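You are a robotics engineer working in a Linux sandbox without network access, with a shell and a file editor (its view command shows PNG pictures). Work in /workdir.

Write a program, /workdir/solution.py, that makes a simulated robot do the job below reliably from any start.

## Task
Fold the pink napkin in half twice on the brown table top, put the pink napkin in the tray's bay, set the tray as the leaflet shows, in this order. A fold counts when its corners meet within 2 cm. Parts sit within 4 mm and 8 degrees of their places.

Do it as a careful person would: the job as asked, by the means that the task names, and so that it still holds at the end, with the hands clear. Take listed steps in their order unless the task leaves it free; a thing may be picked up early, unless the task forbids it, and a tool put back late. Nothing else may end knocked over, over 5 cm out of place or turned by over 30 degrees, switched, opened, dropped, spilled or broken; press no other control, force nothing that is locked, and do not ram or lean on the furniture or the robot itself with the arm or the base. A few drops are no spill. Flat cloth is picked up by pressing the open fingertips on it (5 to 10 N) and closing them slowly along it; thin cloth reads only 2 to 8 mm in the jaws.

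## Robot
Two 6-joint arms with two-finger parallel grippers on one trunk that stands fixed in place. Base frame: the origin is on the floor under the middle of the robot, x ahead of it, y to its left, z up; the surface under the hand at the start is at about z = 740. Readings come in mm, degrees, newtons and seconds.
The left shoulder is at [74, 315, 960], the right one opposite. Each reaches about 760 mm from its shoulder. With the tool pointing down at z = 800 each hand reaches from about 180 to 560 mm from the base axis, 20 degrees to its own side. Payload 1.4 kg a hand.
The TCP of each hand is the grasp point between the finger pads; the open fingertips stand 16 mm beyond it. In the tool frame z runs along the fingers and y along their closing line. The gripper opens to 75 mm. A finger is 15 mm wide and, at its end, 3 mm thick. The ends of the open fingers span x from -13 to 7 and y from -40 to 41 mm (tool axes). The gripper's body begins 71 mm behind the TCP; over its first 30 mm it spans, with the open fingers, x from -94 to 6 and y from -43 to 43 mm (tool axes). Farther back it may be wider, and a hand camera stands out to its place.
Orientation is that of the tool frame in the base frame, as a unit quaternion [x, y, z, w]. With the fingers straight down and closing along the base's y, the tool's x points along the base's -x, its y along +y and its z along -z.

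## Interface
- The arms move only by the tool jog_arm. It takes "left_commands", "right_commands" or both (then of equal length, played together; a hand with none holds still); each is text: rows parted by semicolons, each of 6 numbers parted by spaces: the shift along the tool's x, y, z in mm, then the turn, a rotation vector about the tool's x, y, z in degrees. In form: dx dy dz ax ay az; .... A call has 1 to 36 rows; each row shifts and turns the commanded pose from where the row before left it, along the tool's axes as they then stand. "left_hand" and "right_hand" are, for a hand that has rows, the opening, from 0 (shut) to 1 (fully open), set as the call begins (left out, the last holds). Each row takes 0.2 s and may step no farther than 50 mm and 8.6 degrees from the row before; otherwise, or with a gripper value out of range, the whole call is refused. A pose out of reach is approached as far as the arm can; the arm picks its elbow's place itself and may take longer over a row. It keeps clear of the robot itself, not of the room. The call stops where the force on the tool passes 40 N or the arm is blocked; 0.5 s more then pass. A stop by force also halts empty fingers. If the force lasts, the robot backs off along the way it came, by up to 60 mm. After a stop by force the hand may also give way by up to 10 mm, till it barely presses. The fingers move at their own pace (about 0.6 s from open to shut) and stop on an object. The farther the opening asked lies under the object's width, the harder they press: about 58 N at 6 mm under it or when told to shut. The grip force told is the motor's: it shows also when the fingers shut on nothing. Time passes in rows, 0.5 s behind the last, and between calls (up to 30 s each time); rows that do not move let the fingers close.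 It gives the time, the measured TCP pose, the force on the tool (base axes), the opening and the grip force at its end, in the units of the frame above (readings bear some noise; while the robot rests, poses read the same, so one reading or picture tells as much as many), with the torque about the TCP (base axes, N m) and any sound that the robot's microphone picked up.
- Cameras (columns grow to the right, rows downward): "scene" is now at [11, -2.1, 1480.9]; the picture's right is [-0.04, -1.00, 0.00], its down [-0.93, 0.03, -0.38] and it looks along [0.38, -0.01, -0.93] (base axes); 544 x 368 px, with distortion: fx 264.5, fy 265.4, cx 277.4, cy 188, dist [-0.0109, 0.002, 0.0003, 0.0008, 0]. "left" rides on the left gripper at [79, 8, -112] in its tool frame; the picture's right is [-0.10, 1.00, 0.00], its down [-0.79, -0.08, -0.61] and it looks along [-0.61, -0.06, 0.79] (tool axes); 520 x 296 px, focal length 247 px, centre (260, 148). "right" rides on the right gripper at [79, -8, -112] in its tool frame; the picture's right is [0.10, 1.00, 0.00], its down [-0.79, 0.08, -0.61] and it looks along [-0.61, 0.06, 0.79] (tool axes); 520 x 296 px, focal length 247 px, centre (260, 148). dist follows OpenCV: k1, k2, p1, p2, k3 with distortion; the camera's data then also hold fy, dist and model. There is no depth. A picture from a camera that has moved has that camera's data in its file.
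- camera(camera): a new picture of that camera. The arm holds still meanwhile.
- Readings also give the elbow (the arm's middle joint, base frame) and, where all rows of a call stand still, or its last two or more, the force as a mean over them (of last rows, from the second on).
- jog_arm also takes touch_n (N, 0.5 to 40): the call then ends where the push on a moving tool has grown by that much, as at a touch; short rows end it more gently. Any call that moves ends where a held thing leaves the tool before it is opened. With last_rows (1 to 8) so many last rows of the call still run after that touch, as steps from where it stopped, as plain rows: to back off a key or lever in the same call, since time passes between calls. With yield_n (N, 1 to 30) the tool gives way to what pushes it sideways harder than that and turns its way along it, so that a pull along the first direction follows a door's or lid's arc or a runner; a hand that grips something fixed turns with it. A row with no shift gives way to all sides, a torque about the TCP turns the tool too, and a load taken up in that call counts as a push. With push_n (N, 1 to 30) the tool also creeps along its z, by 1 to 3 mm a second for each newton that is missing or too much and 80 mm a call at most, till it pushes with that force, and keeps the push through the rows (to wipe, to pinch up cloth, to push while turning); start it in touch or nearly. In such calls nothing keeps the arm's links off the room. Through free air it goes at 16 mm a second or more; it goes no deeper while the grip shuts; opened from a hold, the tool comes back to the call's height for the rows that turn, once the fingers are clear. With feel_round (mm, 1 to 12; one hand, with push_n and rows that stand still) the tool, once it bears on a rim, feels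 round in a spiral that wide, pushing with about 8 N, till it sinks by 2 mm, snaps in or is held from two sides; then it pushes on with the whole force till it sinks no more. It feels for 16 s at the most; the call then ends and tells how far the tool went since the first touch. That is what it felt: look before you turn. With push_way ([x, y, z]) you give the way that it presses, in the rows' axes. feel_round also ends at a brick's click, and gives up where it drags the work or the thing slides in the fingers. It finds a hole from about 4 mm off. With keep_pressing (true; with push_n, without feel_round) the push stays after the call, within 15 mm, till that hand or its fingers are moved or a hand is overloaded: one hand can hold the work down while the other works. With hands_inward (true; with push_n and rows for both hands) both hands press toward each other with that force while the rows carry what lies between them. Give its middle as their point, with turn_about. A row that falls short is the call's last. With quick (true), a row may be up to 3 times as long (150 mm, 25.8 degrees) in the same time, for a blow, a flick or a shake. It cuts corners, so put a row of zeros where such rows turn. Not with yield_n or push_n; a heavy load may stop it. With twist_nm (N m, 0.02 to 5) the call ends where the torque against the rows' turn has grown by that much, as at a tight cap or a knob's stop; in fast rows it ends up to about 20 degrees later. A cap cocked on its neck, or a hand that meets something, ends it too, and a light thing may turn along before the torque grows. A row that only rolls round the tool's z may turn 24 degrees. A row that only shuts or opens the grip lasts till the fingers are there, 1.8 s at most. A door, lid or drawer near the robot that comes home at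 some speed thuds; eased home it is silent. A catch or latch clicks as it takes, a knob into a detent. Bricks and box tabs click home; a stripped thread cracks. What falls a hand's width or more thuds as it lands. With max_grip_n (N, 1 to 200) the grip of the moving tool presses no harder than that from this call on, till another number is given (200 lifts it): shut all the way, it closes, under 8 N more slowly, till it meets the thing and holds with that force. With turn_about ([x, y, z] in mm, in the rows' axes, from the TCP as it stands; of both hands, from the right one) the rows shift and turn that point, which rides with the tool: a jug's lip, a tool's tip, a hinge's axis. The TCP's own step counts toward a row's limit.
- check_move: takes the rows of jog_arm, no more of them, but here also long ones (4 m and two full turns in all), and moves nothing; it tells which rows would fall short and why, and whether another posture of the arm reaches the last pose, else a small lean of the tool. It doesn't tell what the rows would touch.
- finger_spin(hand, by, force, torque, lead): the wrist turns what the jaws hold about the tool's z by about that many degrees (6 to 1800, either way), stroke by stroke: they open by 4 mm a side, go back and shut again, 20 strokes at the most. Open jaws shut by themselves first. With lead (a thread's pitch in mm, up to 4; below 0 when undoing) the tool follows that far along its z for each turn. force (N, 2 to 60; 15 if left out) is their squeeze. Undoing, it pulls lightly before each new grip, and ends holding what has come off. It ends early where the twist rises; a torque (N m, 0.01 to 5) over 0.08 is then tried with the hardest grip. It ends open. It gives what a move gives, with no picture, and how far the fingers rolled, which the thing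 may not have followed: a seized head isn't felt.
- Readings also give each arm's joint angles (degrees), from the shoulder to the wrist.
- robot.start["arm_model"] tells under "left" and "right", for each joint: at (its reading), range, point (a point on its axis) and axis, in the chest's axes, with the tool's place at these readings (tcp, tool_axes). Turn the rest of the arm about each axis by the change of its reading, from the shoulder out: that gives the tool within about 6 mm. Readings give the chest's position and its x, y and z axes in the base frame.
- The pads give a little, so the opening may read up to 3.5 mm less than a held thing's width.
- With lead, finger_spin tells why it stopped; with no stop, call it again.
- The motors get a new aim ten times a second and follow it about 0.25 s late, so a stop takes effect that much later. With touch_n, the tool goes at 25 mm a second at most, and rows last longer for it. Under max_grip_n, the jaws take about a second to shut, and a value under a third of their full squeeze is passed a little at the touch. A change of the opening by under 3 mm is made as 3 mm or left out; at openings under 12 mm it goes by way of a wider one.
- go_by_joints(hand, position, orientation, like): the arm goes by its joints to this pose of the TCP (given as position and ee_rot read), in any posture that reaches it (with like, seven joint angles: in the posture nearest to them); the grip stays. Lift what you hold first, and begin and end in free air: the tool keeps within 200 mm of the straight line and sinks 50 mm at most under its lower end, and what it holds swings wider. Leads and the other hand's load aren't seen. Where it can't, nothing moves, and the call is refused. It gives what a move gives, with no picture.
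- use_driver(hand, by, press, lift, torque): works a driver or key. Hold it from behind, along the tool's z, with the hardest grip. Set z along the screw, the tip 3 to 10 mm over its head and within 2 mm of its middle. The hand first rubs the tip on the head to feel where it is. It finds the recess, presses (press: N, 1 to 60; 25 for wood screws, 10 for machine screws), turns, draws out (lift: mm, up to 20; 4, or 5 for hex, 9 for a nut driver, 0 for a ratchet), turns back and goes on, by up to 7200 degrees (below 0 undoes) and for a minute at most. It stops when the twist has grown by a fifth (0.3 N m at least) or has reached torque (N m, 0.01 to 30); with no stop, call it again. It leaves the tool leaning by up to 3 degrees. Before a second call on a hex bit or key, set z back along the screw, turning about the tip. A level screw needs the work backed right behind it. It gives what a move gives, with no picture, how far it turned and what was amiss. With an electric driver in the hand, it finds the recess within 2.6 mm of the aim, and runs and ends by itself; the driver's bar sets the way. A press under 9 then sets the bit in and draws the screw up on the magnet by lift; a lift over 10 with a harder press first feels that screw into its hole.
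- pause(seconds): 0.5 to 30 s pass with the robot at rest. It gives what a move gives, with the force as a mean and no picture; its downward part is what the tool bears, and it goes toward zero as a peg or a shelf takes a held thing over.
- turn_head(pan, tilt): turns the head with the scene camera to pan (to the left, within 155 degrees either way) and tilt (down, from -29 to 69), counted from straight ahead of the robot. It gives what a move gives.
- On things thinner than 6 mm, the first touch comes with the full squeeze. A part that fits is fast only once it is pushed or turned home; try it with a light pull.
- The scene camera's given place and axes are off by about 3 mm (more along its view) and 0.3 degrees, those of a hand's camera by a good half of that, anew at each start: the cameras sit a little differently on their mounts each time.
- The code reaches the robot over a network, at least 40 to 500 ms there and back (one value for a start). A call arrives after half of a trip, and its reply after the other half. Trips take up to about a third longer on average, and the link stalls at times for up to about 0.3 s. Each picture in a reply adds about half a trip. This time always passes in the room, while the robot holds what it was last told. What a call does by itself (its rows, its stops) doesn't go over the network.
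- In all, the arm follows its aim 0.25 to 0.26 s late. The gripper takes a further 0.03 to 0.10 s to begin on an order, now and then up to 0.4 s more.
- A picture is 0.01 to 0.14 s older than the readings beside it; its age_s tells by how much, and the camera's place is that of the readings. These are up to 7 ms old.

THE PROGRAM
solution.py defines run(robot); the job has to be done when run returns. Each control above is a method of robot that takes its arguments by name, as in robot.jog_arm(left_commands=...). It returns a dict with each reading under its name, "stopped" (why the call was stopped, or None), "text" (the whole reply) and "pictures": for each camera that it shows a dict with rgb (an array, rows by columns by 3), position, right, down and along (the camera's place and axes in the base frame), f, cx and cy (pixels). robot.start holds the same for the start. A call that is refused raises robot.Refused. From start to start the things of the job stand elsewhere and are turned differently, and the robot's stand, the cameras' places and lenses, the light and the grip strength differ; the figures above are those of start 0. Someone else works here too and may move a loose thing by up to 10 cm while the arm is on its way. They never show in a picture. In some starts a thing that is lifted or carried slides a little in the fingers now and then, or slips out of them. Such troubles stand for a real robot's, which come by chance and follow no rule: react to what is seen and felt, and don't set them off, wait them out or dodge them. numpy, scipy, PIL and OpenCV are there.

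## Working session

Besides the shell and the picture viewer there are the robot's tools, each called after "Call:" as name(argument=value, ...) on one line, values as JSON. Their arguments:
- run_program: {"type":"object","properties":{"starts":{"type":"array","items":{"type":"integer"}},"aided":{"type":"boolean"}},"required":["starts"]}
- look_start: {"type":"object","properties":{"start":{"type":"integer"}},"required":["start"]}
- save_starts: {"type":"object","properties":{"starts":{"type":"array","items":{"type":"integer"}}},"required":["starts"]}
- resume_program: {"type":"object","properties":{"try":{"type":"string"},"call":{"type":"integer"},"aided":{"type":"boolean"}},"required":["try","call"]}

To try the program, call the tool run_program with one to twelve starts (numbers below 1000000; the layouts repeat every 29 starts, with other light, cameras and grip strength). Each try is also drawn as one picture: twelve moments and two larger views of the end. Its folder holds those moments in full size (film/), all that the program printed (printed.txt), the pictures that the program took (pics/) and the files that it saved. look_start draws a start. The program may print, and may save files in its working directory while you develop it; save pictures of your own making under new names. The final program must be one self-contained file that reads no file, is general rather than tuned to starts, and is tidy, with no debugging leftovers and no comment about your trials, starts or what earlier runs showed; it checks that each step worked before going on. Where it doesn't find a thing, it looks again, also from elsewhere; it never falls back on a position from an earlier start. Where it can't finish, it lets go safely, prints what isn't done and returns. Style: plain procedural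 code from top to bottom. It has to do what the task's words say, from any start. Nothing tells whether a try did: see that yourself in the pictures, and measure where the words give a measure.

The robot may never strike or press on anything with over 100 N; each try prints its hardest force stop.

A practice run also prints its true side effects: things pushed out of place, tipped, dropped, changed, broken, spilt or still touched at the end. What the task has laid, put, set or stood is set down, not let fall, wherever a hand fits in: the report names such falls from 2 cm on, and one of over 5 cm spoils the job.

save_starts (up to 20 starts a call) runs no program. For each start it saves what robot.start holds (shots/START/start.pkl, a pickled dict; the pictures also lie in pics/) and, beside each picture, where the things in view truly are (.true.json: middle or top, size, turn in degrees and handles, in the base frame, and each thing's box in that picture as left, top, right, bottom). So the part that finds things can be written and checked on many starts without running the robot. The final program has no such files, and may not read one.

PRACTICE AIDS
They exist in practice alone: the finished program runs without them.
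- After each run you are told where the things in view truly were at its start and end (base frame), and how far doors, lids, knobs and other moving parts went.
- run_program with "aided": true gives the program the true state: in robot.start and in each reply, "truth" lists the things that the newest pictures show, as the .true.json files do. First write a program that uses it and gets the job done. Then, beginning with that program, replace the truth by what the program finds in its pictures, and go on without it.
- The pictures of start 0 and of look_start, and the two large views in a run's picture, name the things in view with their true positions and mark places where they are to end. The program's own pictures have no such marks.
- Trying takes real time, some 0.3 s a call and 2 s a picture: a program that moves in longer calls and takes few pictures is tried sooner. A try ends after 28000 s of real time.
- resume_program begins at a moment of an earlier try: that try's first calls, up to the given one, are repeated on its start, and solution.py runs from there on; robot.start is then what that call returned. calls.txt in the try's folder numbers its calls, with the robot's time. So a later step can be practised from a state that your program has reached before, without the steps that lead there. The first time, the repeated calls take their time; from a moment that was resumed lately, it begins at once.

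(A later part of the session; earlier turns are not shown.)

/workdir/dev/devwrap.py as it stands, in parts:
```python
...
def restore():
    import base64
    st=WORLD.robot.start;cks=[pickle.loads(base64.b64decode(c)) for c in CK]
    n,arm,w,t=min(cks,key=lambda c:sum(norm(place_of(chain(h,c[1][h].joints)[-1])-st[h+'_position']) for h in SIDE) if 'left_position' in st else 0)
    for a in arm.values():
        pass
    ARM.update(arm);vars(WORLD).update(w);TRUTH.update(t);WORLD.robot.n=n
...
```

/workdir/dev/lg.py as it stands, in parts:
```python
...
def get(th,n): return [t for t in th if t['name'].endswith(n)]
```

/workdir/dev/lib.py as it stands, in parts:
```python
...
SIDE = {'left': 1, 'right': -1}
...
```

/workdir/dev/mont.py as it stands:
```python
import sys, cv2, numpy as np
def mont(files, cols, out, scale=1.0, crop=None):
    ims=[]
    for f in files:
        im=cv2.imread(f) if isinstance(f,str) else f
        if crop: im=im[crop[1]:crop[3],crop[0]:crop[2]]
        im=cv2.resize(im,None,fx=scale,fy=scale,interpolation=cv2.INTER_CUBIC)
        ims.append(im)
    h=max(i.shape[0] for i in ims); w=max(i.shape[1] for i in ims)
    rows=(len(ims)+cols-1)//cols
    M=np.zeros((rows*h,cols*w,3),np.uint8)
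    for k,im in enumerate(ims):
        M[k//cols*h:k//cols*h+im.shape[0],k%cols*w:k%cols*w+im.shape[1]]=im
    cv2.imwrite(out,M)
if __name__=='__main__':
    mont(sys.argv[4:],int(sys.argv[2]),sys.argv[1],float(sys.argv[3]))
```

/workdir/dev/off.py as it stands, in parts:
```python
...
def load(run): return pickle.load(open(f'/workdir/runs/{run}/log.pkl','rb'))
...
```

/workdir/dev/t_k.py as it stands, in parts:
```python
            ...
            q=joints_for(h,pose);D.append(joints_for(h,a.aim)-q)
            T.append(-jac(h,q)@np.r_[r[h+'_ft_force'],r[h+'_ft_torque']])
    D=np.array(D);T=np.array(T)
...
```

```bash
cd /workdir/dev; cat > t85.py <<'E'
from off import *
run,a,b=sys.argv[1],int(sys.argv[2]),int(sys.argv[3])
Lg=[l for l in load(run) if 'refused' not in l[2]]
for i in range(a,b+1):
    name,kw,r,arm=Lg[i]
    o=[i,name,'t%.1f'%r['clock'],{k:(v if 'comm' not in k else v.count(';')+1) for k,v in kw.items() if k not in('position','orientation','like')}]
    for h in SIDE: o+=[h[0],np.array(r[h+'_position']),np.array(r[h+'_ft_force']).round().astype(int),r[h+'_gripper_width']]
    print(*o,r.get('stopped') or '')
E
python3 t85.py 077_start418 95 100; python3 t85.py 077_start439 96 102;  python3 t85.py 077_start427 157 162; python3 t85.py 077_start389 184 190
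```

```text
95 jog_arm t209.3 {'left_commands': 5} l [547.5  70.5 793. ] [-2  1  0] 50.4 r [ 517.6 -213.   768.6] [0 0 0] 2.4 
96 jog_arm t210.3 {'left_commands': 2} l [544.2  71.5 784.6] [-4  2  5] 50.4 r [ 517.6 -213.   768.6] [-1 -1  0] 2.4 
97 jog_arm t211.3 {'left_commands': 2} l [530.5  79.5 767.5] [-16   7   6] 50.4 r [ 517.6 -213.   768.6] [0 0 0] 2.4 
98 jog_arm t212.2 {'left_commands': 2} l [526.1  81.4 762.4] [-27  12  11] 50.0 r [ 517.6 -213.   768.7] [1 0 0] 2.4 
99 jog_arm t213.0 {'left_commands': 2} l [524.6  81.9 749.6] [ 4 -3  0] 50.4 r [ 517.7 -213.4  768.7] [0 0 0] 2.4 stopped in row 1 (left hand): the arm was blocked; the commanded pose is now the measured one
100 pause t214.6 {'seconds': 1} l [528.   80.4 759.2] [ 4 -2  3] 50.4 r [ 517.7 -213.4  768.7] [0 0 0] 2.4 
96 jog_arm t211.1 {'right_commands': 4} l [500.6 136.3 769.6] [1 0 0] 2.4 r [ 491.3 -164.   787.7] [ 2  0 -1] 50.1 
97 jog_arm t212.8 {'right_commands': 5} l [500.6 136.3 769.6] [ 0 -1  0] 2.4 r [ 491.9 -163.2  772.6] [1 0 0] 50.1 
98 jog_arm t214.4 {'right_commands': 5} l [500.7 136.3 769.6] [-1  0  0] 2.4 r [ 490.8 -164.6  760.8] [0 0 3] 50.1 
99 jog_arm t215.4 {'right_commands': 2} l [500.7 136.3 769.6] [1 0 0] 2.4 r [ 489.7 -162.7  759.1] [ 0 -1  9] 49.8 
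100 jog_arm t219.6 {'push_n': 9, 'right_hand': 0.0, 'right_commands': 14} l [500.7 136.2 769.6] [-1  0  0] 2.4 r [ 479.2 -165.3  757.3] [-2 -1 10] 0.0 
101 jog_arm t221.1 {'right_commands': 6} l [500.7 136.2 769.6] [-1  1  1] 2.4 r [ 478.8 -165.8  767.5] [ 0  0 -1] 0.0 stopped in row 6 (right hand): the held thing left the tool; the commanded pose is now the measured one
102 pause t222.7 {'seconds': 1} l [500.7 136.3 769.7] [ 0  0 -1] 2.4 r [ 479.3 -166.1  766.5] [0 0 0] 0.0 
184 jog_arm t378.8 {'right_commands': 13} l [363.8 -20.5 816.1] [0 0 0] 1.9 r [427.8 -25.8 772.2] [-2 -1  1] 50.2 
185 jog_arm t381.3 {'right_commands': 9} l [363.9 -20.3 816. ] [0 1 0] 1.9 r [428.1 -23.7 770.8] [-1 -1  4] 50.0 
186 jog_arm t382.3 {'right_commands': 2} l [363.9 -20.2 815.9] [0 0 0] 1.9 r [428.6 -28.9 771.9] [ 0  0 -1] 50.2 
187 jog_arm t386.3 {'right_commands': 17, 'left_commands': 17} l [359.5 -32.4 788.1] [0 0 1] 1.9 r [427.7 -27.4 772.3] [ 1 -1 -1] 50.2 Traceback (most recent call last):
  File "/workdir/dev/t85.py", line 6, in <module>
    o=[i,name,'t%.1f'%r['clock'],{k:(v if 'comm' not in k else v.count(';')+1) for k,v in kw.items() if k not in('position','orientation','like')}]
                      ~^^^^^^^^^
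KeyError: 'clock'
Traceback (most recent call last):
  File "/workdir/dev/t85.py", line 6, in <module>
    o=[i,name,'t%.1f'%r['clock'],{k:(v if 'comm' not in k else v.count(';')+1) for k,v in kw.items() if k not in('position','orientation','like')}]
                      ~^^^^^^^^^
KeyError: 'clock'
```

```bash
cd /workdir/dev; sed -i "s/    name,kw,r,arm=Lg\[i\]/    name,kw,r,arm=Lg[i]\n    if 'clock' not in r: print(i,name,kw);continue/" t85.py;  python3 t85.py 077_start427 148 164; python3 t85.py 077_start389 186 190; grep -E "^#1[456][0-9] " ../runs/077_start427/dbg.txt | cut -c1-200
```

```text
148 jog_arm t380.1 {'right_commands': 22} l [ 227.1  492.1 1023.6] [-1  0  0] 13.8 r [ 232.6 -485.  1020.5] [ 0  1 -1] 20.0 
149 go_by_joints t381.3 {'hand': 'right'} l [ 227.1  492.1 1023.6] [0 0 1] 13.8 r [ 232.5 -485.2 1020.2] [ 0  0 -1] 20.0 
150 camera {'camera': 'scene'}
151 camera {'camera': 'scene'}
152 camera {'camera': 'scene'}
153 jog_arm t391.8 {'max_grip_n': 200, 'left_hand': 0.6666666666666666, 'left_commands': 31} l [327.1 -45.2 798.5] [ 0 -1 -1] 49.8 r [ 232.6 -485.3 1020.4] [0 1 1] 20.0 
154 jog_arm t393.1 {'left_commands': 2} l [330.8 -50.4 804.3] [ 0  0 -1] 49.8 r [ 232.6 -485.3 1020.4] [0 0 0] 20.0 
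155 jog_arm t394.5 {'left_commands': 2} l [327.3 -45.9 799.7] [0 1 1] 49.8 r [ 232.6 -485.3 1020.5] [ 0  0 -1] 20.0 
156 jog_arm t395.8 {'left_commands': 2} l [328.1 -45.5 800.2] [ 0  0 -1] 49.8 r [ 232.6 -485.4 1020.5] [-1  0  0] 20.0 
157 camera {'camera': 'scene'}
158 jog_arm t399.2 {'left_commands': 9} l [327.2 -44.4 785. ] [-8  6 13] 49.6 r [ 232.7 -485.4 1020.5] [-1 -1  0] 20.0 
159 jog_arm t400.5 {'left_commands': 2} l [332.7 -41.1 787. ] [ 1  0 -1] 49.8 r [ 232.7 -485.4 1020.6] [0 1 0] 20.0 
160 jog_arm t401.9 {'left_commands': 2} l [337.5 -44.3 786.6] [ 1 -1  0] 49.8 r [ 232.6 -485.5 1020.5] [0 0 0] 20.0 stopped in row 2 (left hand): the force on the tool passed its limit at 40 N (the readings are from after the stop); the commanded pose is now the measured one
161 jog_arm t403.2 {'left_commands': 2} l [341.9 -47.5 786.1] [-2  1  4] 49.8 r [ 232.6 -485.5 1020.6] [ 0 -1 -1] 20.0 
162 jog_arm t404.6 {'left_commands': 2} l [351.8 -44.2 785.7] [-4  3  5] 49.8 r [ 232.7 -485.4 1020.6] [0 0 0] 20.0 
163 jog_arm t405.9 {'left_commands': 2} l [357.  -47.3 786.3] [0 1 0] 49.8 r [ 232.6 -485.5 1020.6] [ 0 -1  0] 20.0 
164 jog_arm t407.2 {'left_commands': 2} l [364.7 -47.6 787.2] [0 1 1] 49.8 r [ 232.6 -485.5 1020.6] [0 0 1] 20.0 
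186 jog_arm t382.3 {'right_commands': 2} l [363.9 -20.2 815.9] [0 0 0] 1.9 r [428.6 -28.9 771.9] [ 0  0 -1] 50.2 
187 jog_arm t386.3 {'right_commands': 17, 'left_commands': 17} l [359.5 -32.4 788.1] [0 0 1] 1.9 r [427.7 -27.4 772.3] [ 1 -1 -1] 50.2 
188 camera {'camera': 'right'}
189 jog_arm t387.7 {'right_hand': 0.16, 'right_commands': 4} l [359.4 -32.5 788.1] [0 0 0] 1.9 r [425.7 -37.  758.8] [-1  0  1] 11.3 stopped in row 4 (right hand): the held thing left the tool; the commanded pose is now the measured one
190 pause t389.4 {'seconds': 1} l [359.6 -32.2 788. ] [-1  0  0] 1.9 r [425.5 -36.5 759.1] [0 0 1] 11.3 
#140 t355 PEEP landed
#142 t361 alone c0 [514  88 742] x [ 0  1 -3  1] y [  0 -34 -39  -7] z [ 0 36 42 -1] MAX 57.4 top 44.0 [13.8, 2.0]
#150 t381 CHECKPOINT 3
#150 t381 NAP3 c0 [514  88 741] x [0 2 4 1] y [ 0  1 -3 -7] z [0 1 4 0] MAX 8.1 top 25.0 [13.8, 20.0]
#152 t381 quarter [356.8 -61.8 740. ] [438.4 -61.6 740. ] 161.1 156.6
#157 t396 still 98 0.3
#159 t400   slide 1,-4,-1
#160 t402 STOPPED stopped in row 2 (left hand): the force on the tool passed its limit at 40 N (the readings are from after the stop); the commanded pose is now the measured one {}
#160 t402   slide 2,-1,0
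#161 t403   slide 3,2,1
#162 t405   slide 0,-2,1
#163 t406   slide 0,1,0
#164 t407   slide -1,1,0
#165 t409   slide -1,2,-2
#166 t410   slide -2,2,0
#168 t418 crease c0 [514  89 741] x [0 3 5 1] y [ 0  1 -4 -8] z [0 1 2 0] MAX 9.3 top 28.0 [2.8, 20.0]
```

```bash
cd /workdir/dev; grep -H -B2 "STOPPED.*left the tool" ../runs/0[5-7]*/dbg.txt | sed 's/..\/runs\///;s/\/dbg.txt//' | cut -c1-170 | tail -90
```

```text
055_start19-#38 t90 lay [ 514.1 -109.8    0. ] [-6  0] 0
055_start19:#54 t130 STOPPED stopped in row 4 (right hand): the held thing left the tool; the commanded pose is now the measured one {}
--
055_start2-#37 t74 CHECKPOINT cal
055_start2-#38 t74 lay [564.  -44.4  -0. ] [-6  0] 0
055_start2:#50 t106 STOPPED stopped in row 4 (right hand): the held thing left the tool; the commanded pose is now the measured one {}
--
060_start18-#57 t114 CHECKPOINT p1
060_start18-#57 t114 FAILED ('sleeve', 'sleeve', 0, 20)
060_start18:#58 t119 STOPPED stopped in row 5 (left hand): the held thing left the tool; the commanded pose is now the measured one {}
--
061_start20-#125 t206 confirm [0. 0. 0.]
061_start20-#135 t221 gripped 25.7 of 26.0 N 33.5
061_start20:#137 t225 STOPPED stopped in row 2 (left hand): the held thing left the tool; the commanded pose is now the measured one {}
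--
063_start2-#123 t242 confirm 0.54 [-2.5 -0.8 -0.6]
063_start2-#126 t250 gripped 25.2 of 27.2
063_start2:#128 t256 STOPPED stopped in row 17 (right hand): the held thing left the tool; the commanded pose is now the measured one {}
--
063_start20-#216 t433 hover [-0.1 -0.8  6.4] TRUE [ 1 -6  9] tilt 2
063_start20-#218 t436 down 3.6 TRUE [ 0 -3 -1] tilt 4
063_start20:#219 t439 STOPPED stopped in row 10 (right hand): the held thing left the tool; the commanded pose is now the measured one {}
--
068_start155-#53 t132 confirm 0.70 [-3.   5.5 -0.3]
068_start155-#58 t141 gripped 46.2 of 45.0
068_start155:#62 t153 STOPPED stopped in row 24 (left hand): the held thing left the tool; the commanded pose is now the measured one {}
--
068_start155-#79 t193 confirm 0.90 [-1.   3.2 -0.2]
068_start155-#84 t202 gripped 30.0 of 32.0
068_start155:#87 t209 STOPPED stopped in row 4 (left hand): the held thing left the tool; the commanded pose is now the measured one {}
--
069_start0-#978 t1880 confirm 0.66 [-2.5  8.2  0.1]
069_start0-#982 t1889 gripped 44.3 of 45.0
069_start0:#985 t1899 STOPPED stopped in row 6 (right hand): the held thing left the tool; the commanded pose is now the measured one {}
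--
069_start12-#390 t850 confirm 0.82 [ 5.5  6.1 -3.9]
069_start12-#394 t858 gripped 59.1 of 60.6
069_start12:#396 t865 STOPPED stopped in row 12 (right hand): the held thing left the tool; the commanded pose is now the measured one {}
--
069_start12-#416 t909 confirm 0.45 [-3.1  0.  -2.6]
069_start12-#419 t916 gripped 59.8 of 60.6
069_start12:#421 t919 STOPPED stopped in row 2 (right hand): the held thing left the tool; the commanded pose is now the measured one {}
--
069_start146-#188 t436 still 84 0.3
069_start146-#192 t444   slide [ 0.9 -0.6  0. ] [-0.4 -0.4 -0.2]
069_start146:#193 t446 STOPPED stopped in row 4 (right hand): the held thing left the tool; the commanded pose is now the measured one {'right_hand': 0.16}
--
069_start155-#792 t1564 confirm 0.63 [ 0.6  1.5 -0.7]
069_start155-#799 t1576 gripped 43.7 of 45.0
069_start155:#802 t1585 STOPPED stopped in row 4 (right hand): the held thing left the tool; the commanded pose is now the measured one {}
--
069_start160-#341 t788 confirm 0.87 [-0.4  9.1 -1.9]
069_start160-#346 t798 gripped 59.2 of 60.6
069_start160:#348 t804 STOPPED stopped in row 3 (right hand): the held thing left the tool; the commanded pose is now the measured one {}
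--
069_start18-#410 t914   lags [1.  2.  2.3 4.6 7. ]
069_start18-#412 t918 gripped 4.0 of 5.4
069_start18:#415 t926 STOPPED stopped in row 25 (left hand): the held thing left the tool; the commanded pose is now the measured one {}
--
069_start4-#180 t429 gripped 59.2 of 60.6
069_start4-#184 t437   load 0.81 1 [ 1.3 -2.3  0.6] tilt [-0.2  0.2]
069_start4:#185 t439 STOPPED stopped in row 5 (left hand): the held thing left the tool; the commanded pose is now the measured one {}
--
069_start4-#272 t617 confirm 0.72 [-3.7 -2.   0.2]
069_start4-#275 t624 gripped 25.5 of 27.2
069_start4:#277 t627 STOPPED stopped in row 2 (right hand): the held thing left the tool; the commanded pose is now the measured one {}
--
070_start182-#170 t446 still 117 0.2
070_start182-#174 t456   slide [ 0.1 -0.3 -0.8] [-1.4 -1.5  0.7]
070_start182:#175 t458 STOPPED stopped in row 4 (right hand): the held thing left the tool; the commanded pose is now the measured one {'right_hand': 0.16}
--
070_start190-#298 t629 confirm 0.52 [5.7 4.2 1. ]
070_start190-#302 t638 gripped 24.1 of 27.3
070_start190:#308 t646 STOPPED stopped in row 6 (left hand): the held thing left the tool; the commanded pose is now the measured one {}
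--
074_start210-#254 t578 lay [381.7 145.9   0. ] [0 0] 30 220.0
074_start210-#262 t596 still 181 0.2
074_start210:#267 t610 STOPPED stopped in row 3 (left hand): the held thing left the tool; the commanded pose is now the measured one {}
--
075_start292-#153 t380   slide 0,-1,0
075_start292-#155 t384 crease c0 [520 101 741] x [ 0 -3 -2  3] y [  0 -19 -18  -8] z [ 0 29 31  0] MAX 35.9 top 41.0 [1.2, 24.2]
075_start292:#156 t385 STOPPED stopped in row 4 (left hand): the held thing left the tool; the commanded pose is now the measured one {}
--
077_start389-#183 t375 PEEP before
077_start389-#188 t386 PEEP under
077_start389:#189 t388 STOPPED stopped in row 4 (right hand): the held thing left the tool; the commanded pose is now the measured one {'right_hand': 0.16}
--
077_start439-#92 t207 pinched c0 [539 155 741] c3 [-171    8    0] c1 [  -1 -319    1] c2-c1 [-212    7   -1] top 29.0 [2.4, 0.0]
077_start439-#95 t210 dragged right -13.5
077_start439:#101 t221 STOPPED stopped in row 6 (right hand): the held thing left the tool; the commanded pose is now the measured one {}
```

```bash
cd /workdir/dev; cat > t86.py <<'E'
from off import *
import glob
out=[]
for d in sorted(glob.glob('../runs/06[89]*')+glob.glob('../runs/07[04-7]*')):
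    try: Lg=[l for l in load(d[8:]) if 'left_position' in l[2]]
    except Exception as e: continue
    k=0
    for i,(name,kw,r,arm) in enumerate(Lg):
        if 'push_n' in kw and i+1<len(Lg):
            k+=1
            for h in SIDE:
                if h+'_commands' in kw:
                    p=Lg[i-1][2];dx=np.subtract(r[h+'_position'],p[h+'_position'])
                    R0,R1=(Rotation.from_quat(q[h+'_ee_rot']) for q in (p,r));rv=np.degrees((R1*R0.inv()).as_rotvec())
                    q=Lg[i-3][2];R2=Rotation.from_quat(q[h+'_ee_rot']);rv2=np.degrees((R0*R2.inv()).as_rotvec())
                    out.append((d[8:],k,h,kw['push_n'],r[h+'_position'][0],dx,rv,rv2,Lg[i+1][2][h+'_gripper_width'],p[h+'_ft_force'],r[h+'_ft_force'],p[h+'_ft_torque']))
pickle.dump(out,open('/tmp/pin.pkl','wb'))
for o in out:
    if o[8]<1: print(*o)
for h in SIDE:
  for k in (1,2):
    g=[o for o in out if o[8]>1 and o[1]==k and o[2]==h]
    print(h,k,len(g),'dx',np.percentile([o[5][0] for o in g],[2,16,50,84,98]),'ry',np.percentile([o[6][1] for o in g],[2,16,50,84,98]),'fz',np.percentile([o[10][2] for o in g],[2,16,50,84,98]))
E
time python3 t86.py
```

```text
068_start146 1 right 7 265.8 [-0.1  1.   0. ] [ 0.2 -0.  -0.1] [ 0.6 -0.4 -0.4] 0.0 [-1.5, -1.5, 9.6] [-1.7, -0.5, 9.1] [0.05, 0.2, 0.04]
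068_start146 3 right 7 431.4 [-1.   0.  -0.5] [-0.2  0.  -0.2] [ 0.6 -0.1  0.1] 0.0 [3.0, 0.1, 4.6] [0.4, 0.6, 8.2] [0.03, 0.18, 0.0]
068_start148 2 left 7 476.1 [ 8.7 -2.4  0.2] [-0.4 -1.9 -0.2] [ 0.   0.5 -0.2] 0.0 [-3.0, 0.5, 10.6] [-0.3, 0.4, 8.4] [-0.09, -0.21, 0.01]
068_start150 2 left 7 418.4 [-3.8  3.1 -0.2] [0.6 1.  0.3] [-0.8 -0.8 -0.3] 0.0 [0.4, 0.5, 8.8] [-1.0, 1.2, 8.1] [-0.01, 0.21, -0.01]
068_start150 3 right 7 452.6 [-1.  -1.4  0.8] [-0.3  0.2 -0.1] [ 0.2  0.3 -0.1] 0.0 [0.9, -0.5, 10.3] [0.2, 0.9, 8.7] [0.01, -0.06, -0.02]
069_start160 2 left 7 441.1 [-2.5  3.3 -1.3] [ 1.1  0.6 -0.1] [-1.1  0.2  0.2] 0.0 [-0.8, -0.3, 7.8] [-0.5, -2.3, 8.5] [-0.05, 0.17, 0.05]
069_start160 4 right 7 529.6 [-3.5 -0.6 -0.7] [0.  0.6 0.2] [ 0.6 -0.7  0.2] 0.0 [2.9, 0.9, 7.9] [0.8, 0.0, 7.7] [0.03, 0.23, -0.03]
074_start210 6 left 7 499.9 [ 3.3 -0.1  0.4] [ 0.2 -0.8 -0.1] [-0.3 -0.2  0.2] 0.3 [0.1, -0.4, 10.0] [1.4, -0.1, 8.2] [-0.04, -0.21, -0.02]
074_start210 7 left 7 505.7 [4.5 0.9 0.2] [ 0.2 -0.6 -0.1] [-0.3 -0.5  0. ] 0.6 [-3.6, 0.5, 8.7] [0.2, -0.1, 8.2] [-0.09, -0.19, -0.02]
074_start224 10 left 7 534.6 [ 2.9 -0.1  0.1] [ 0.3 -0.7 -0.1] [0.2 1.5 0.2] 0.0 [-1.9, 0.9, 9.3] [-2.6, 0.9, 7.6] [-0.02, -0.15, 0.01]
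075_start282 1 right 7 406.1 [-1.5 -1.4 -0.2] [-0.2  0.4 -0.3] [ 0.2 -0.7  0.5] 0.0 [-0.4, -1.6, 8.6] [-1.7, -1.0, 8.5] [0.01, 0.16, 0.04]
076_start340 2 right 7 522.3 [ 0.7  0.1 -0.9] [ 0.1 -0.2 -0. ] [ 0.3 -0.5 -0. ] 0.4 [-1.8, -0.4, 7.3] [-0.1, 0.4, 8.6] [0.04, 0.17, 0.0]
077_start381 2 right 7 516.5 [ 0.2 -0.6 -2. ] [ 0.2  0.2 -0. ] [-0.1  0.7 -0.3] 0.0 [-1.7, 0.2, 8.8] [-1.4, 1.2, 7.8] [0.0, -0.21, -0.01]
077_start381 3 right 9 488.8 [-9.5 -1.9 -0.8] [-0.2  2.4 -0.2] [-0.1  0.2  0.2] 0.0 [2.2, 0.5, 12.0] [0.5, 0.5, 10.6] [0.04, 0.33, -0.06]
077_start389 2 left 7 495.5 [-7.1  3.1 -2.3] [1.  1.7 0.3] [0.2 0.1 0.1] 0.0 [-1.8, 0.6, 8.4] [-2.6, 1.0, 7.9] [-0.04, 0.19, -0.05]
077_start410 2 right 7 503.9 [ 4.7 -0.1 -1.4] [ 0.2 -1.1 -0. ] [-0.1  1.3  0.4] 0.0 [-2.1, 0.5, 9.6] [0.1, 0.8, 7.7] [0.03, -0.21, 0.01]
077_start410 3 right 9 475.6 [-8.  -1.4 -1.8] [-0.4  2.   0.1] [ 0.2  0.2 -0.1] 0.0 [0.5, 0.0, 9.9] [-1.3, 0.3, 9.6] [0.02, 0.26, 0.02]
077_start418 2 left 7 510.3 [-3.4 -0.1 -2.6] [-0.2  1.  -0. ] [-0.2 -0.1 -0. ] 0.0 [-2.4, 1.3, 7.3] [-2.8, 0.8, 8.5] [0.02, 0.14, 0.03]
077_start439 2 right 7 506.0 [ 0.8 -0.1 -1.6] [ 0.2 -0.2 -0. ] [-0.1  0.7  0. ] 0.0 [1.5, 0.6, 10.0] [-0.7, 0.3, 7.4] [0.04, -0.24, -0.01]
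077_start439 3 right 9 479.2 [-10.5  -2.6  -1.8] [-0.9  2.5 -0. ] [0.2 0.6 0. ] 0.0 [-0.3, -1.4, 9.4] [-2.3, -1.2, 9.9] [0.06, 0.25, -0.03]
left 1 82 dx [-3.8 -1.9 -0.5  0.9  2.4] ry [-0.5 -0.1  0.2  0.5  0.9] fz [7.5 7.8 8.2 8.8 9.4]
left 2 75 dx [-2.6 -1.6 -0.2  0.9  2.8] ry [-0.6 -0.2  0.1  0.5  0.6] fz [7.1 7.6 8.2 8.6 9. ]
right 1 80 dx [-2.5 -1.6 -0.4  0.8  3.2] ry [-0.7 -0.1  0.1  0.4  0.6] fz [6.9 7.7 8.1 8.9 9.3]
right 2 77 dx [-2.1 -1.2 -0.2  0.8  2.4] ry [-0.6 -0.2  0.1  0.3  0.5] fz [7.2 7.7 8.2 8.7 9.4]
real	0m12.033s
user	0m7.819s
sys	0m3.009s
```

```bash
cd /workdir/dev; cat > t87.py <<'E'
import pickle,numpy as np
out=pickle.load(open('/tmp/pin.pkl','rb'))
ok=np.array([o[8]>1 for o in out]);t=np.array([o[11][1] for o in out]);f=np.array([o[9][2] for o in out]);dx=np.array([o[5][0] for o in out])
for lo in np.arange(-.36,.36,.04):
    m=(t>=lo)&(t<lo+.04);print('%.2f'%lo,m.sum(),(~ok&m).sum(),'dx %.1f'%dx[m].mean() if m.any() else '')
print(np.percentile(f,[2,16,50,84,98]))
# persistence between flip and fold
import collections
D=collections.defaultdict(dict)
for o in out: D[o[0],o[2]][o[1]]=o[11][1]
P=np.array([(v[1],v[2]) for v in D.values() if 1 in v and 2 in v]);print(np.corrcoef(P.T)[0,1],P.std(0),P.mean(0))
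for h in('left','right'):
    for k in (1,2): print(h,k,np.mean([o[11][1] for o in out if o[2]==h and o[1]==k]).round(3))
E
python3 t87.py
```

```text
-0.36 0 0 
-0.32 0 0 
-0.28 4 0 dx 3.0
-0.24 13 5 dx 2.9
-0.20 18 1 dx 2.3
-0.16 14 1 dx 1.1
-0.12 25 0 dx 0.6
-0.08 20 1 dx 0.7
-0.04 18 0 dx 0.4
-0.00 25 0 dx 0.3
0.04 29 0 dx -0.1
0.08 33 0 dx -0.0
0.12 50 1 dx -0.7
0.16 61 5 dx -1.2
0.20 56 3 dx -1.3
0.24 31 2 dx -2.0
0.28 9 0 dx -1.5
0.32 6 1 dx -4.1
[ 4.6    7.     8.9   10.4   12.374]
0.2428233818945443 [0.12947157 0.14775381] [0.11931677 0.05341615]
left 1 0.13
left 2 0.087
right 1 0.108
right 2 0.02
```

```bash
cd /workdir/dev; cat >> t87.py <<'E'
fx=np.array([o[9][0] for o in out])
for k in (0,.016,.03,-.016):
    b=(t+k*fx)/(.025*np.maximum(f,4));print(k,'misses',np.round(np.sort(b[~ok]),1),'ok pct',np.percentile(b[ok],[2,16,50,84,98]).round(1),'corr dx',np.corrcoef(np.clip(b,-1.5,1.5),np.clip(dx,-4,4))[0,1].round(2))
E
python3 t87.py | tail -8
```

```text
0 misses [-1.  -1.  -0.9 -0.9 -0.8 -0.8 -0.6 -0.2  0.7  0.8  0.8  0.9  0.9  0.9
  1.   1.1  1.1  1.1  1.2  1.6] ok pct [-1.  -0.4  0.6  1.   1.2] corr dx -0.7
0.016 misses [-1.1 -1.1 -1.  -1.  -0.9 -0.8 -0.8 -0.2  0.6  0.7  0.7  0.8  0.8  0.8
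  1.   1.   1.1  1.2  1.4  2. ] ok pct [-1.1 -0.5  0.6  1.   1.3] corr dx -0.72
0.03 misses [-1.4 -1.2 -1.1 -1.1 -0.9 -0.8 -0.8 -0.1  0.4  0.6  0.6  0.6  0.7  0.7
  1.   1.   1.1  1.3  1.6  2.3] ok pct [-1.2 -0.6  0.6  1.   1.4] corr dx -0.72
-0.016 misses [-1.1 -0.8 -0.8 -0.7 -0.6 -0.6 -0.5 -0.3  0.8  0.9  0.9  0.9  0.9  1.
  1.   1.   1.   1.1  1.1  1.1] ok pct [-0.8 -0.3  0.6  1.   1.2] corr dx -0.67
```

```bash
cd /workdir/dev; cat t69.py; cat t54b.py; grep -E " (crease|corner|alone|there|NAP4|NAP3|quarter) " ../runs/077_start410/dbg.txt | tail -7 | cut -c1-200
```

```text
from off import *
import glob,re,os
# t69.py cols "regex of dbg tag" offset-choice runs... : right-camera pictures just before the line
ims=[]
tags=sys.argv[2].split(',')
for pat in sys.argv[3:]:
  for d in sorted(glob.glob('../runs/'+pat)):
    run=os.path.basename(d);txt=open(d+'/dbg.txt').read();vs=views(run,'right')
    for tag in tags:
        tag,k=tag.split(':')
        m=re.findall(r'#(\d+) t\d+ '+tag,txt)
        if len(m)<=int(k) : ims.append(np.zeros((296,520,3),np.uint8));continue
        v=[v for v in vs if v.n<=int(m[int(k)])][-1]
        im=bgr(v,1)
        if v.truth:
            c=np.array([t for t in v.truth if t['name'].endswith('napkin')][0]['own_corners']);dots(im,project(v,c),1,(255,0,0),2)
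        cv2.putText(im,run[1:3]+' '+run[9:]+' '+tag,(2,12),0,.45,(0,255,0),1);ims.append(im)
mont(ims,int(sys.argv[1]),'/tmp/m.png')
from off import *
import glob,re,os
# rectified scene views after given checkpoints: t54.py tag glob...
tag=sys.argv[1];ims=[]
for pat in sys.argv[2:]:
  for d in sorted(glob.glob('../runs/'+pat)):
    run=os.path.basename(d);txt=open(d+'/dbg.txt').read()
    m=re.findall(r'#(\d+) t\d+ %s '%tag,txt)
    if not m: continue
    n=int(m[0])
    vs=[v for v in views(run,'scene') if v.n>=n]
    if not vs: continue
    v=vs[0];c=np.array([t for t in v.truth if t['name'].endswith('napkin')][0]['own_corners']);mid=(c.max(0)+c.min(0))[:2]/2+[15,0]
    g=cells(mid-[190,190],mid+[190,190],1)[::-1,::-1]+4*UP
    im=sample(v.rgb,project(v,g))[...,::-1]
    im=np.clip((im-60)*1.4,0,255).astype(np.uint8).copy();cv2.putText(im,run[1:3]+' '+run[9:],(2,12),0,.45,(0,255,0),1)
    for p in c: cv2.circle(im,(int(mid[1]+190-p[1]),int(mid[0]+190-p[0])),2,(255,0,0),-1)
    ims.append(im)
mont(ims,4,'/tmp/m.png')
#161 t370 NAP3 c0 [528  87 742] x [  0 -10  -9  -2] y [ 0  6  8 -8] z [ 0 -1  0 -1] MAX 17.5 top 23.0 [13.9, 20.2]
#163 t370 quarter [353.  -59.2 740. ] [438.2 -59.3 740. ] 154.8 161.8
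#179 t399 crease c0 [530  86 742] x [ 0 -8 -7 -2] y [ 0  6  8 -8] z [ 0 -1 -1 -1] MAX 16.8 top 34.0 [1.8, 20.2]
#192 t432 corner c0 [511  96 742] x [ 0 -8 -8 -1] y [ 0  9 12 -9] z [ 0 -1 -1 -1] MAX 22.1 top 43.0 [1.8, 7.4]
#194 t436 alone c0 [511  96 742] x [ 0 -8 -8 -1] y [ 0  8 11 -9] z [ 0 -1 -1 -1] MAX 21.2 top 37.0 [15.8, 7.4]
#196 t446 there c0 [ 525 -253  750] x [  0 -12   1  -4] y [ 0 26  5 -4] z [ 0 -1  2 -1] MAX 31.0 top 58.0 [15.8, 7.4]
#203 t464 NAP4 c0 [ 525 -253  750] x [  0 -13   0  -4] y [ 0 27  6 -4] z [ 0 -1  2 -1] MAX 32.3 top 32.0 [15.8, 46.3]
```

```bash
cd /workdir/dev; python3 t69.py 4 "PEEP before:1,PEEP under:1" 077_start410 077_start398 077_start408 077_start430 077_start379 077_start401 077_start427 077_start437; cp /tmp/m.png /tmp/a.png; python3 t54b.py NAP3 '077*'; grep -H -E " (crease|corner) c0" ../runs/077*/dbg.txt | grep MAX | cut -c18-150
```

```text
379/dbg.txt:#165 t343 crease c0 [505  85 741] x [ 0 -6 -2  0] y [ 0 10  7 -3] z [0 0 1 0] MAX 14.3 top 39.0 [2.7, 20.1]
379/dbg.txt:#178 t368 corner c0 [502  82 742] x [ 0 -6 -2  0] y [ 0 11  9 -3] z [ 0 -1  0 -1] MAX 15.2 top 45.0 [2.7, 2.4]
381/dbg.txt:#183 t382 crease c0 [536  75 742] x [  0 -44  -1   2] y [ 0 17 12  8] z [ 0 -1  0 -1] MAX 47.2 top 36.0 [2.7, 20.1]
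381/dbg.txt:#194 t411 corner c0 [534  71 742] x [  0 -41   3   2] y [ 0 16 11  8] z [ 0 -1  0 -1] MAX 44.3 top 49.0 [2.7, 3.4]
389/dbg.txt:#180 t366 crease c0 [511  79 741] x [0 6 7 0] y [ 0 17 13 -5] z [0 0 1 0] MAX 22.8 top 28.0 [1.9, 20.2]
389/dbg.txt:#215 t437 crease c0 [511  82 741] x [0 6 7 1] y [ 0 16 12 -4] z [0 0 1 0] MAX 20.6 top 26.0 [1.7, 27.3]
389/dbg.txt:#226 t461 corner c0 [510  81 741] x [0 5 6 0] y [ 0 15 11 -5] z [0 0 1 0] MAX 20.6 top 40.0 [1.7, 2.5]
398/dbg.txt:#169 t372 crease c0 [526  97 742] x [ 0 -1  5 -2] y [ 0 14  9 -5] z [ 0 -1  2 -1] MAX 19.0 top 29.0 [3.1, 19.9]
398/dbg.txt:#182 t404 corner c0 [524  93 742] x [ 0 -1  5 -3] y [ 0 14  9 -5] z [ 0 -1  2 -1] MAX 19.1 top 50.0 [2.1, 6.3]
401/dbg.txt:#162 t409 crease c0 [505  94 741] x [ 0  6 10  6] y [ 0  8  6 -5] z [0 0 3 0] MAX 13.0 top 29.0 [1.8, 20.0]
401/dbg.txt:#173 t438 corner c0 [502  93 741] x [0 6 9 5] y [ 0  8  6 -5] z [0 0 1 0] MAX 13.0 top 36.0 [1.8, 2.4]
408/dbg.txt:#166 t359 crease c0 [517 104 741] x [ 0  7 10  1] y [  0  -5  -9 -10] z [0 0 2 0] MAX 13.6 top 35.0 [2.7, 19.9]
408/dbg.txt:#176 t383 corner c0 [513 103 741] x [ 0 10 13  2] y [  0  -5  -9 -11] z [0 0 2 0] MAX 15.9 top 45.0 [2.7, 7.0]
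410/dbg.txt:#179 t399 crease c0 [530  86 742] x [ 0 -8 -7 -2] y [ 0  6  8 -8] z [ 0 -1 -1 -1] MAX 16.8 top 34.0 [1.8, 20.2]
410/dbg.txt:#192 t432 corner c0 [511  96 742] x [ 0 -8 -8 -1] y [ 0  9 12 -9] z [ 0 -1 -1 -1] MAX 22.1 top 43.0 [1.8, 7.4]
427/dbg.txt:#168 t418 crease c0 [514  89 741] x [0 3 5 1] y [ 0  1 -4 -8] z [0 1 2 0] MAX 9.3 top 28.0 [2.8, 20.0]
427/dbg.txt:#180 t452 corner c0 [510  87 741] x [0 4 6 1] y [ 0  1 -5 -8] z [0 1 2 0] MAX 9.5 top 43.0 [2.0, 3.2]
430/dbg.txt:#164 t344 crease c0 [522  97 741] x [ 0  6  8 -1] y [ 0 13  7 -4] z [0 0 2 0] MAX 18.4 top 28.0 [1.7, 20.1]
430/dbg.txt:#178 t375 corner c0 [522  94 741] x [ 0  6  7 -2] y [ 0 10  6 -5] z [0 0 2 0] MAX 17.0 top 46.0 [1.7, 7.6]
437/dbg.txt:#165 t361 crease c0 [512  96 741] x [ 0 -4  1  3] y [ 0  1 -2 -6] z [0 1 2 0] MAX 9.9 top 34.0 [2.1, 19.9]
437/dbg.txt:#175 t389 corner c0 [512  93 741] x [ 0 -4  1  3] y [ 0  2 -1 -5] z [0 1 1 0] MAX 9.9 top 37.0 [2.1, 2.7]
```

View /tmp/a.png

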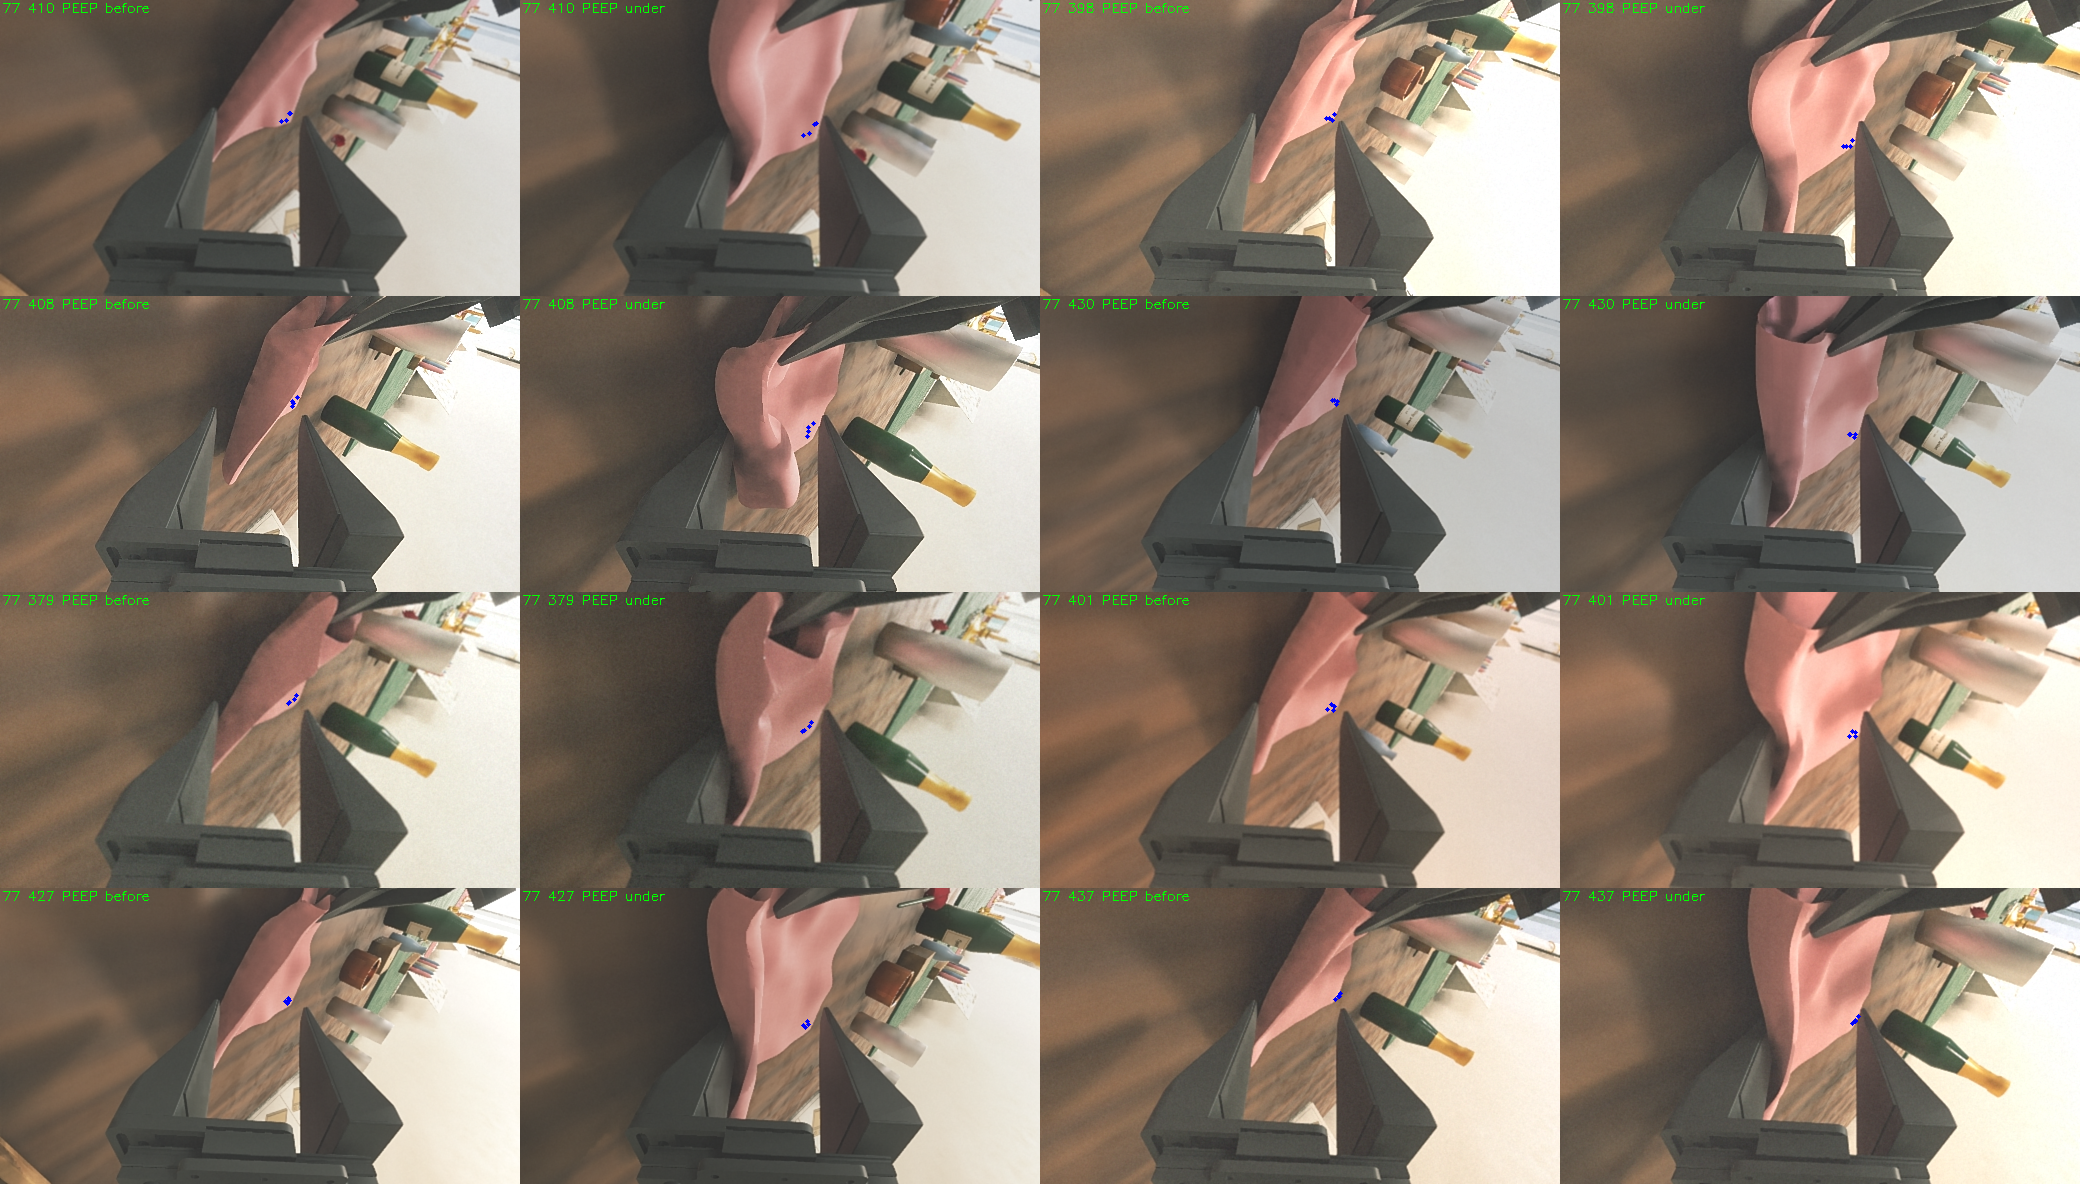

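View /tmp/m.png

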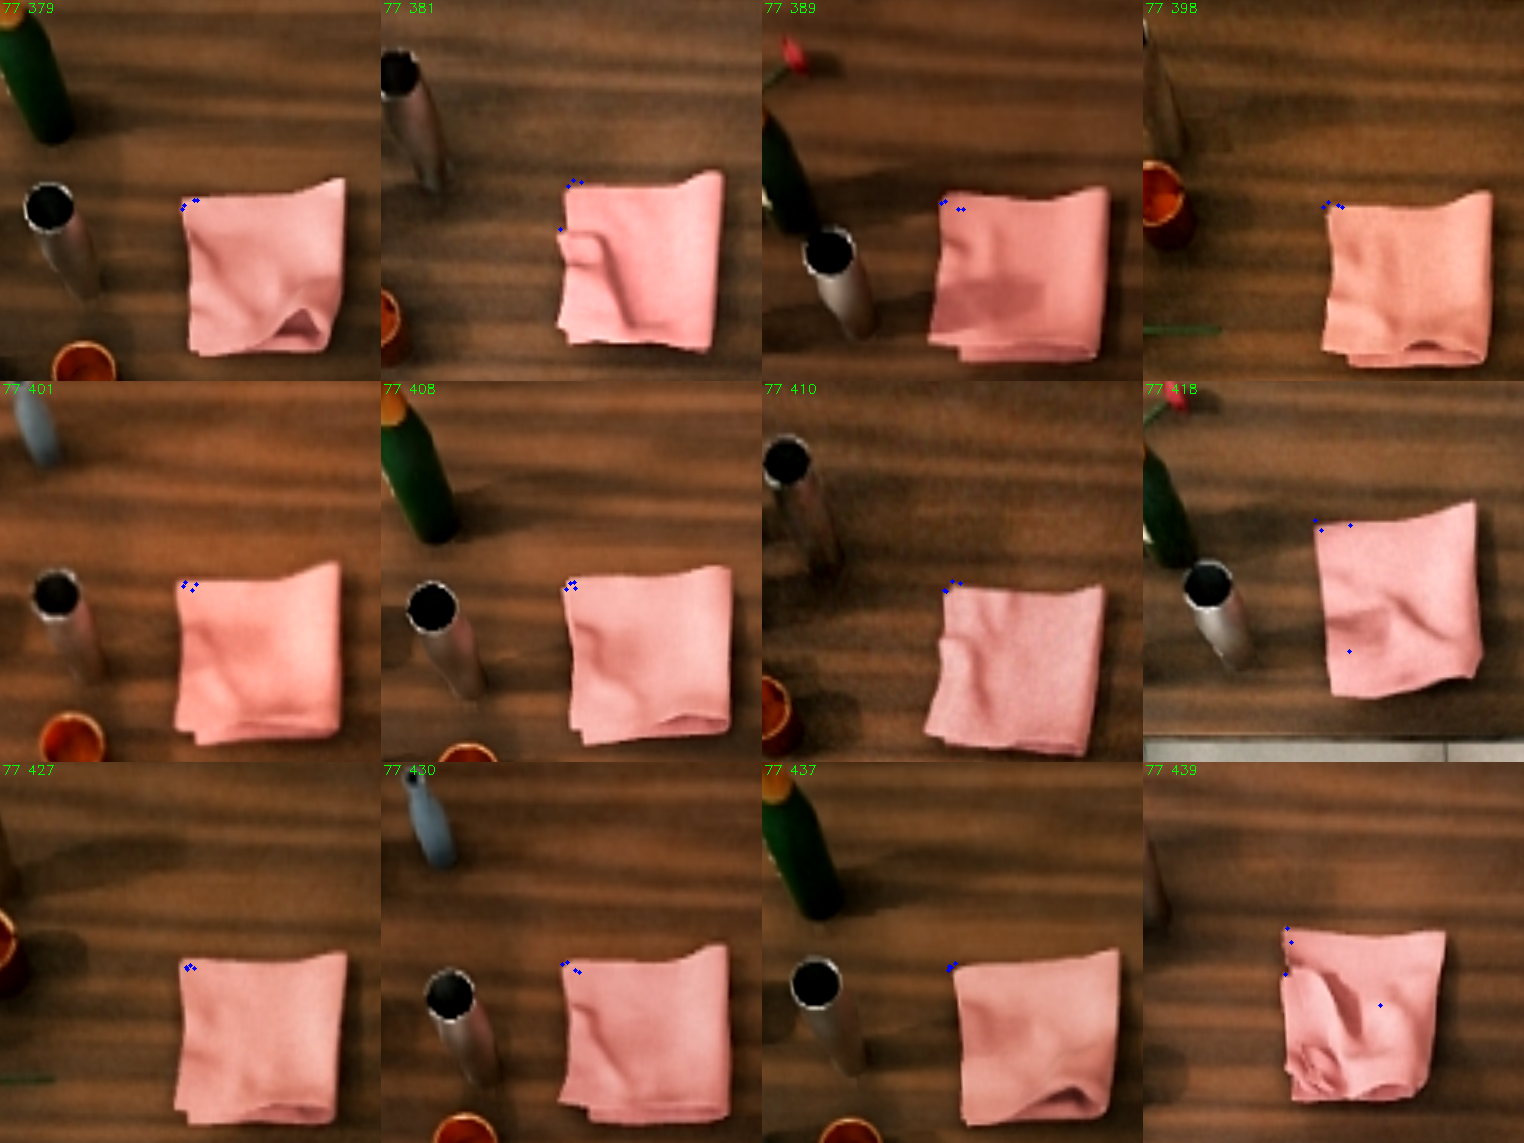

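```bash
cd /workdir/dev; cat t68.py
```

```text
# transfer feasibility in all layouts, kinematic fake
from off import *
L.I=L.r4=L.checkpoint=L.peep=lambda *a:0
L.dbg=lambda *a:0
def box(nap): return np.concatenate([np.linspace(a,b,60) for a,b in zip(nap,np.roll(nap,-1,0))])
def run(s):
    O=[box(world_from_shot(s))];out=[];E=[];WORLD.bay_top=20
    for t in WORLD.things:
        if t.kind=='rose': t.pose=lying_pose('rose',middle_of(t)*[1,1,0]+740*UP,60)
    L.find_napkin=lambda:O[0]
    def dbg(*a):
        if a[0]=='lay': E.append(flat_pose(a[1],a[1][2]))
    L.dbg=dbg;ll,do=L.lift_and_lay,L.draw_off;L.lift_and_lay=L.draw_off=lambda *a:0
    def mv(t,p): t.pose=p.goal
    L.move_thing=mv
    with_room(turn_napkin_over)()
    O[0]=box(carried(E[0],np.array([[-255,162,0],[-255,-162,0],[20,-162,0],[20,162,0.]])))
    with_room(first_fold)();L.lift_and_lay,L.draw_off=ll,do
    pull=np.clip(E[1][1,3]-162+NAPKIN-110,22,110)
    O[0]=box(carried(E[1],np.array([[-12,160-pull,0],[-12,-pull,0],[148,-pull,0],[148,160-pull,0.]])))
    worst={}
    def follow(paths,free=True,onward=False,**o):
        for h,p in paths.items():
            p=np.array(p);w=o.get(h+'_hand',ARM[h].width/75)*75;ARM[h].width=max(w,3)
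            c=clearance(h,p,ARM[h].width,table=20,fittings=0,slack=-99).min();k=(h,sys._getframe(1).f_code.co_name)
            a=worst.get(k,(99,99));worst[k]=(min(a[0],int(c)),min(a[1],int(leeway(h,p).min())))
            ARM[h].joints=motor_angles(h,p[-1]);ARM[h].goal=p[-1]
        return True
    def jog(rows,**o):
        for h in rows: ARM[h].width=max(3,75*o.get(h+'_hand',ARM[h].width/75))
    L.follow=follow;L.jog=jog;L.find_tray_again=L.look=L.expect_napkin=lambda *a:0;L.feel_table=lambda h,p:(follow({h:[p]}),0)[1]
    try: put_napkin_in_bay()
    except Mishap as m:
        if 'come into' not in str(m): out.append(str(m))
    if not all(any(route(h,parking_pose(h),r) for r in (25,15,8,0,-8)) for h in SIDE): out.append('nopark')
    return '%d %s %s %s'%(s,place_of(WORLD.tray)[:2],out,{k:v for k,v in worst.items() if v[0]<8 or v[1]<4})
from multiprocessing import Pool
with Pool(2,maxtasksperchild=1) as P:
    for r in P.imap(run,range(29)): print(r,flush=True)
```

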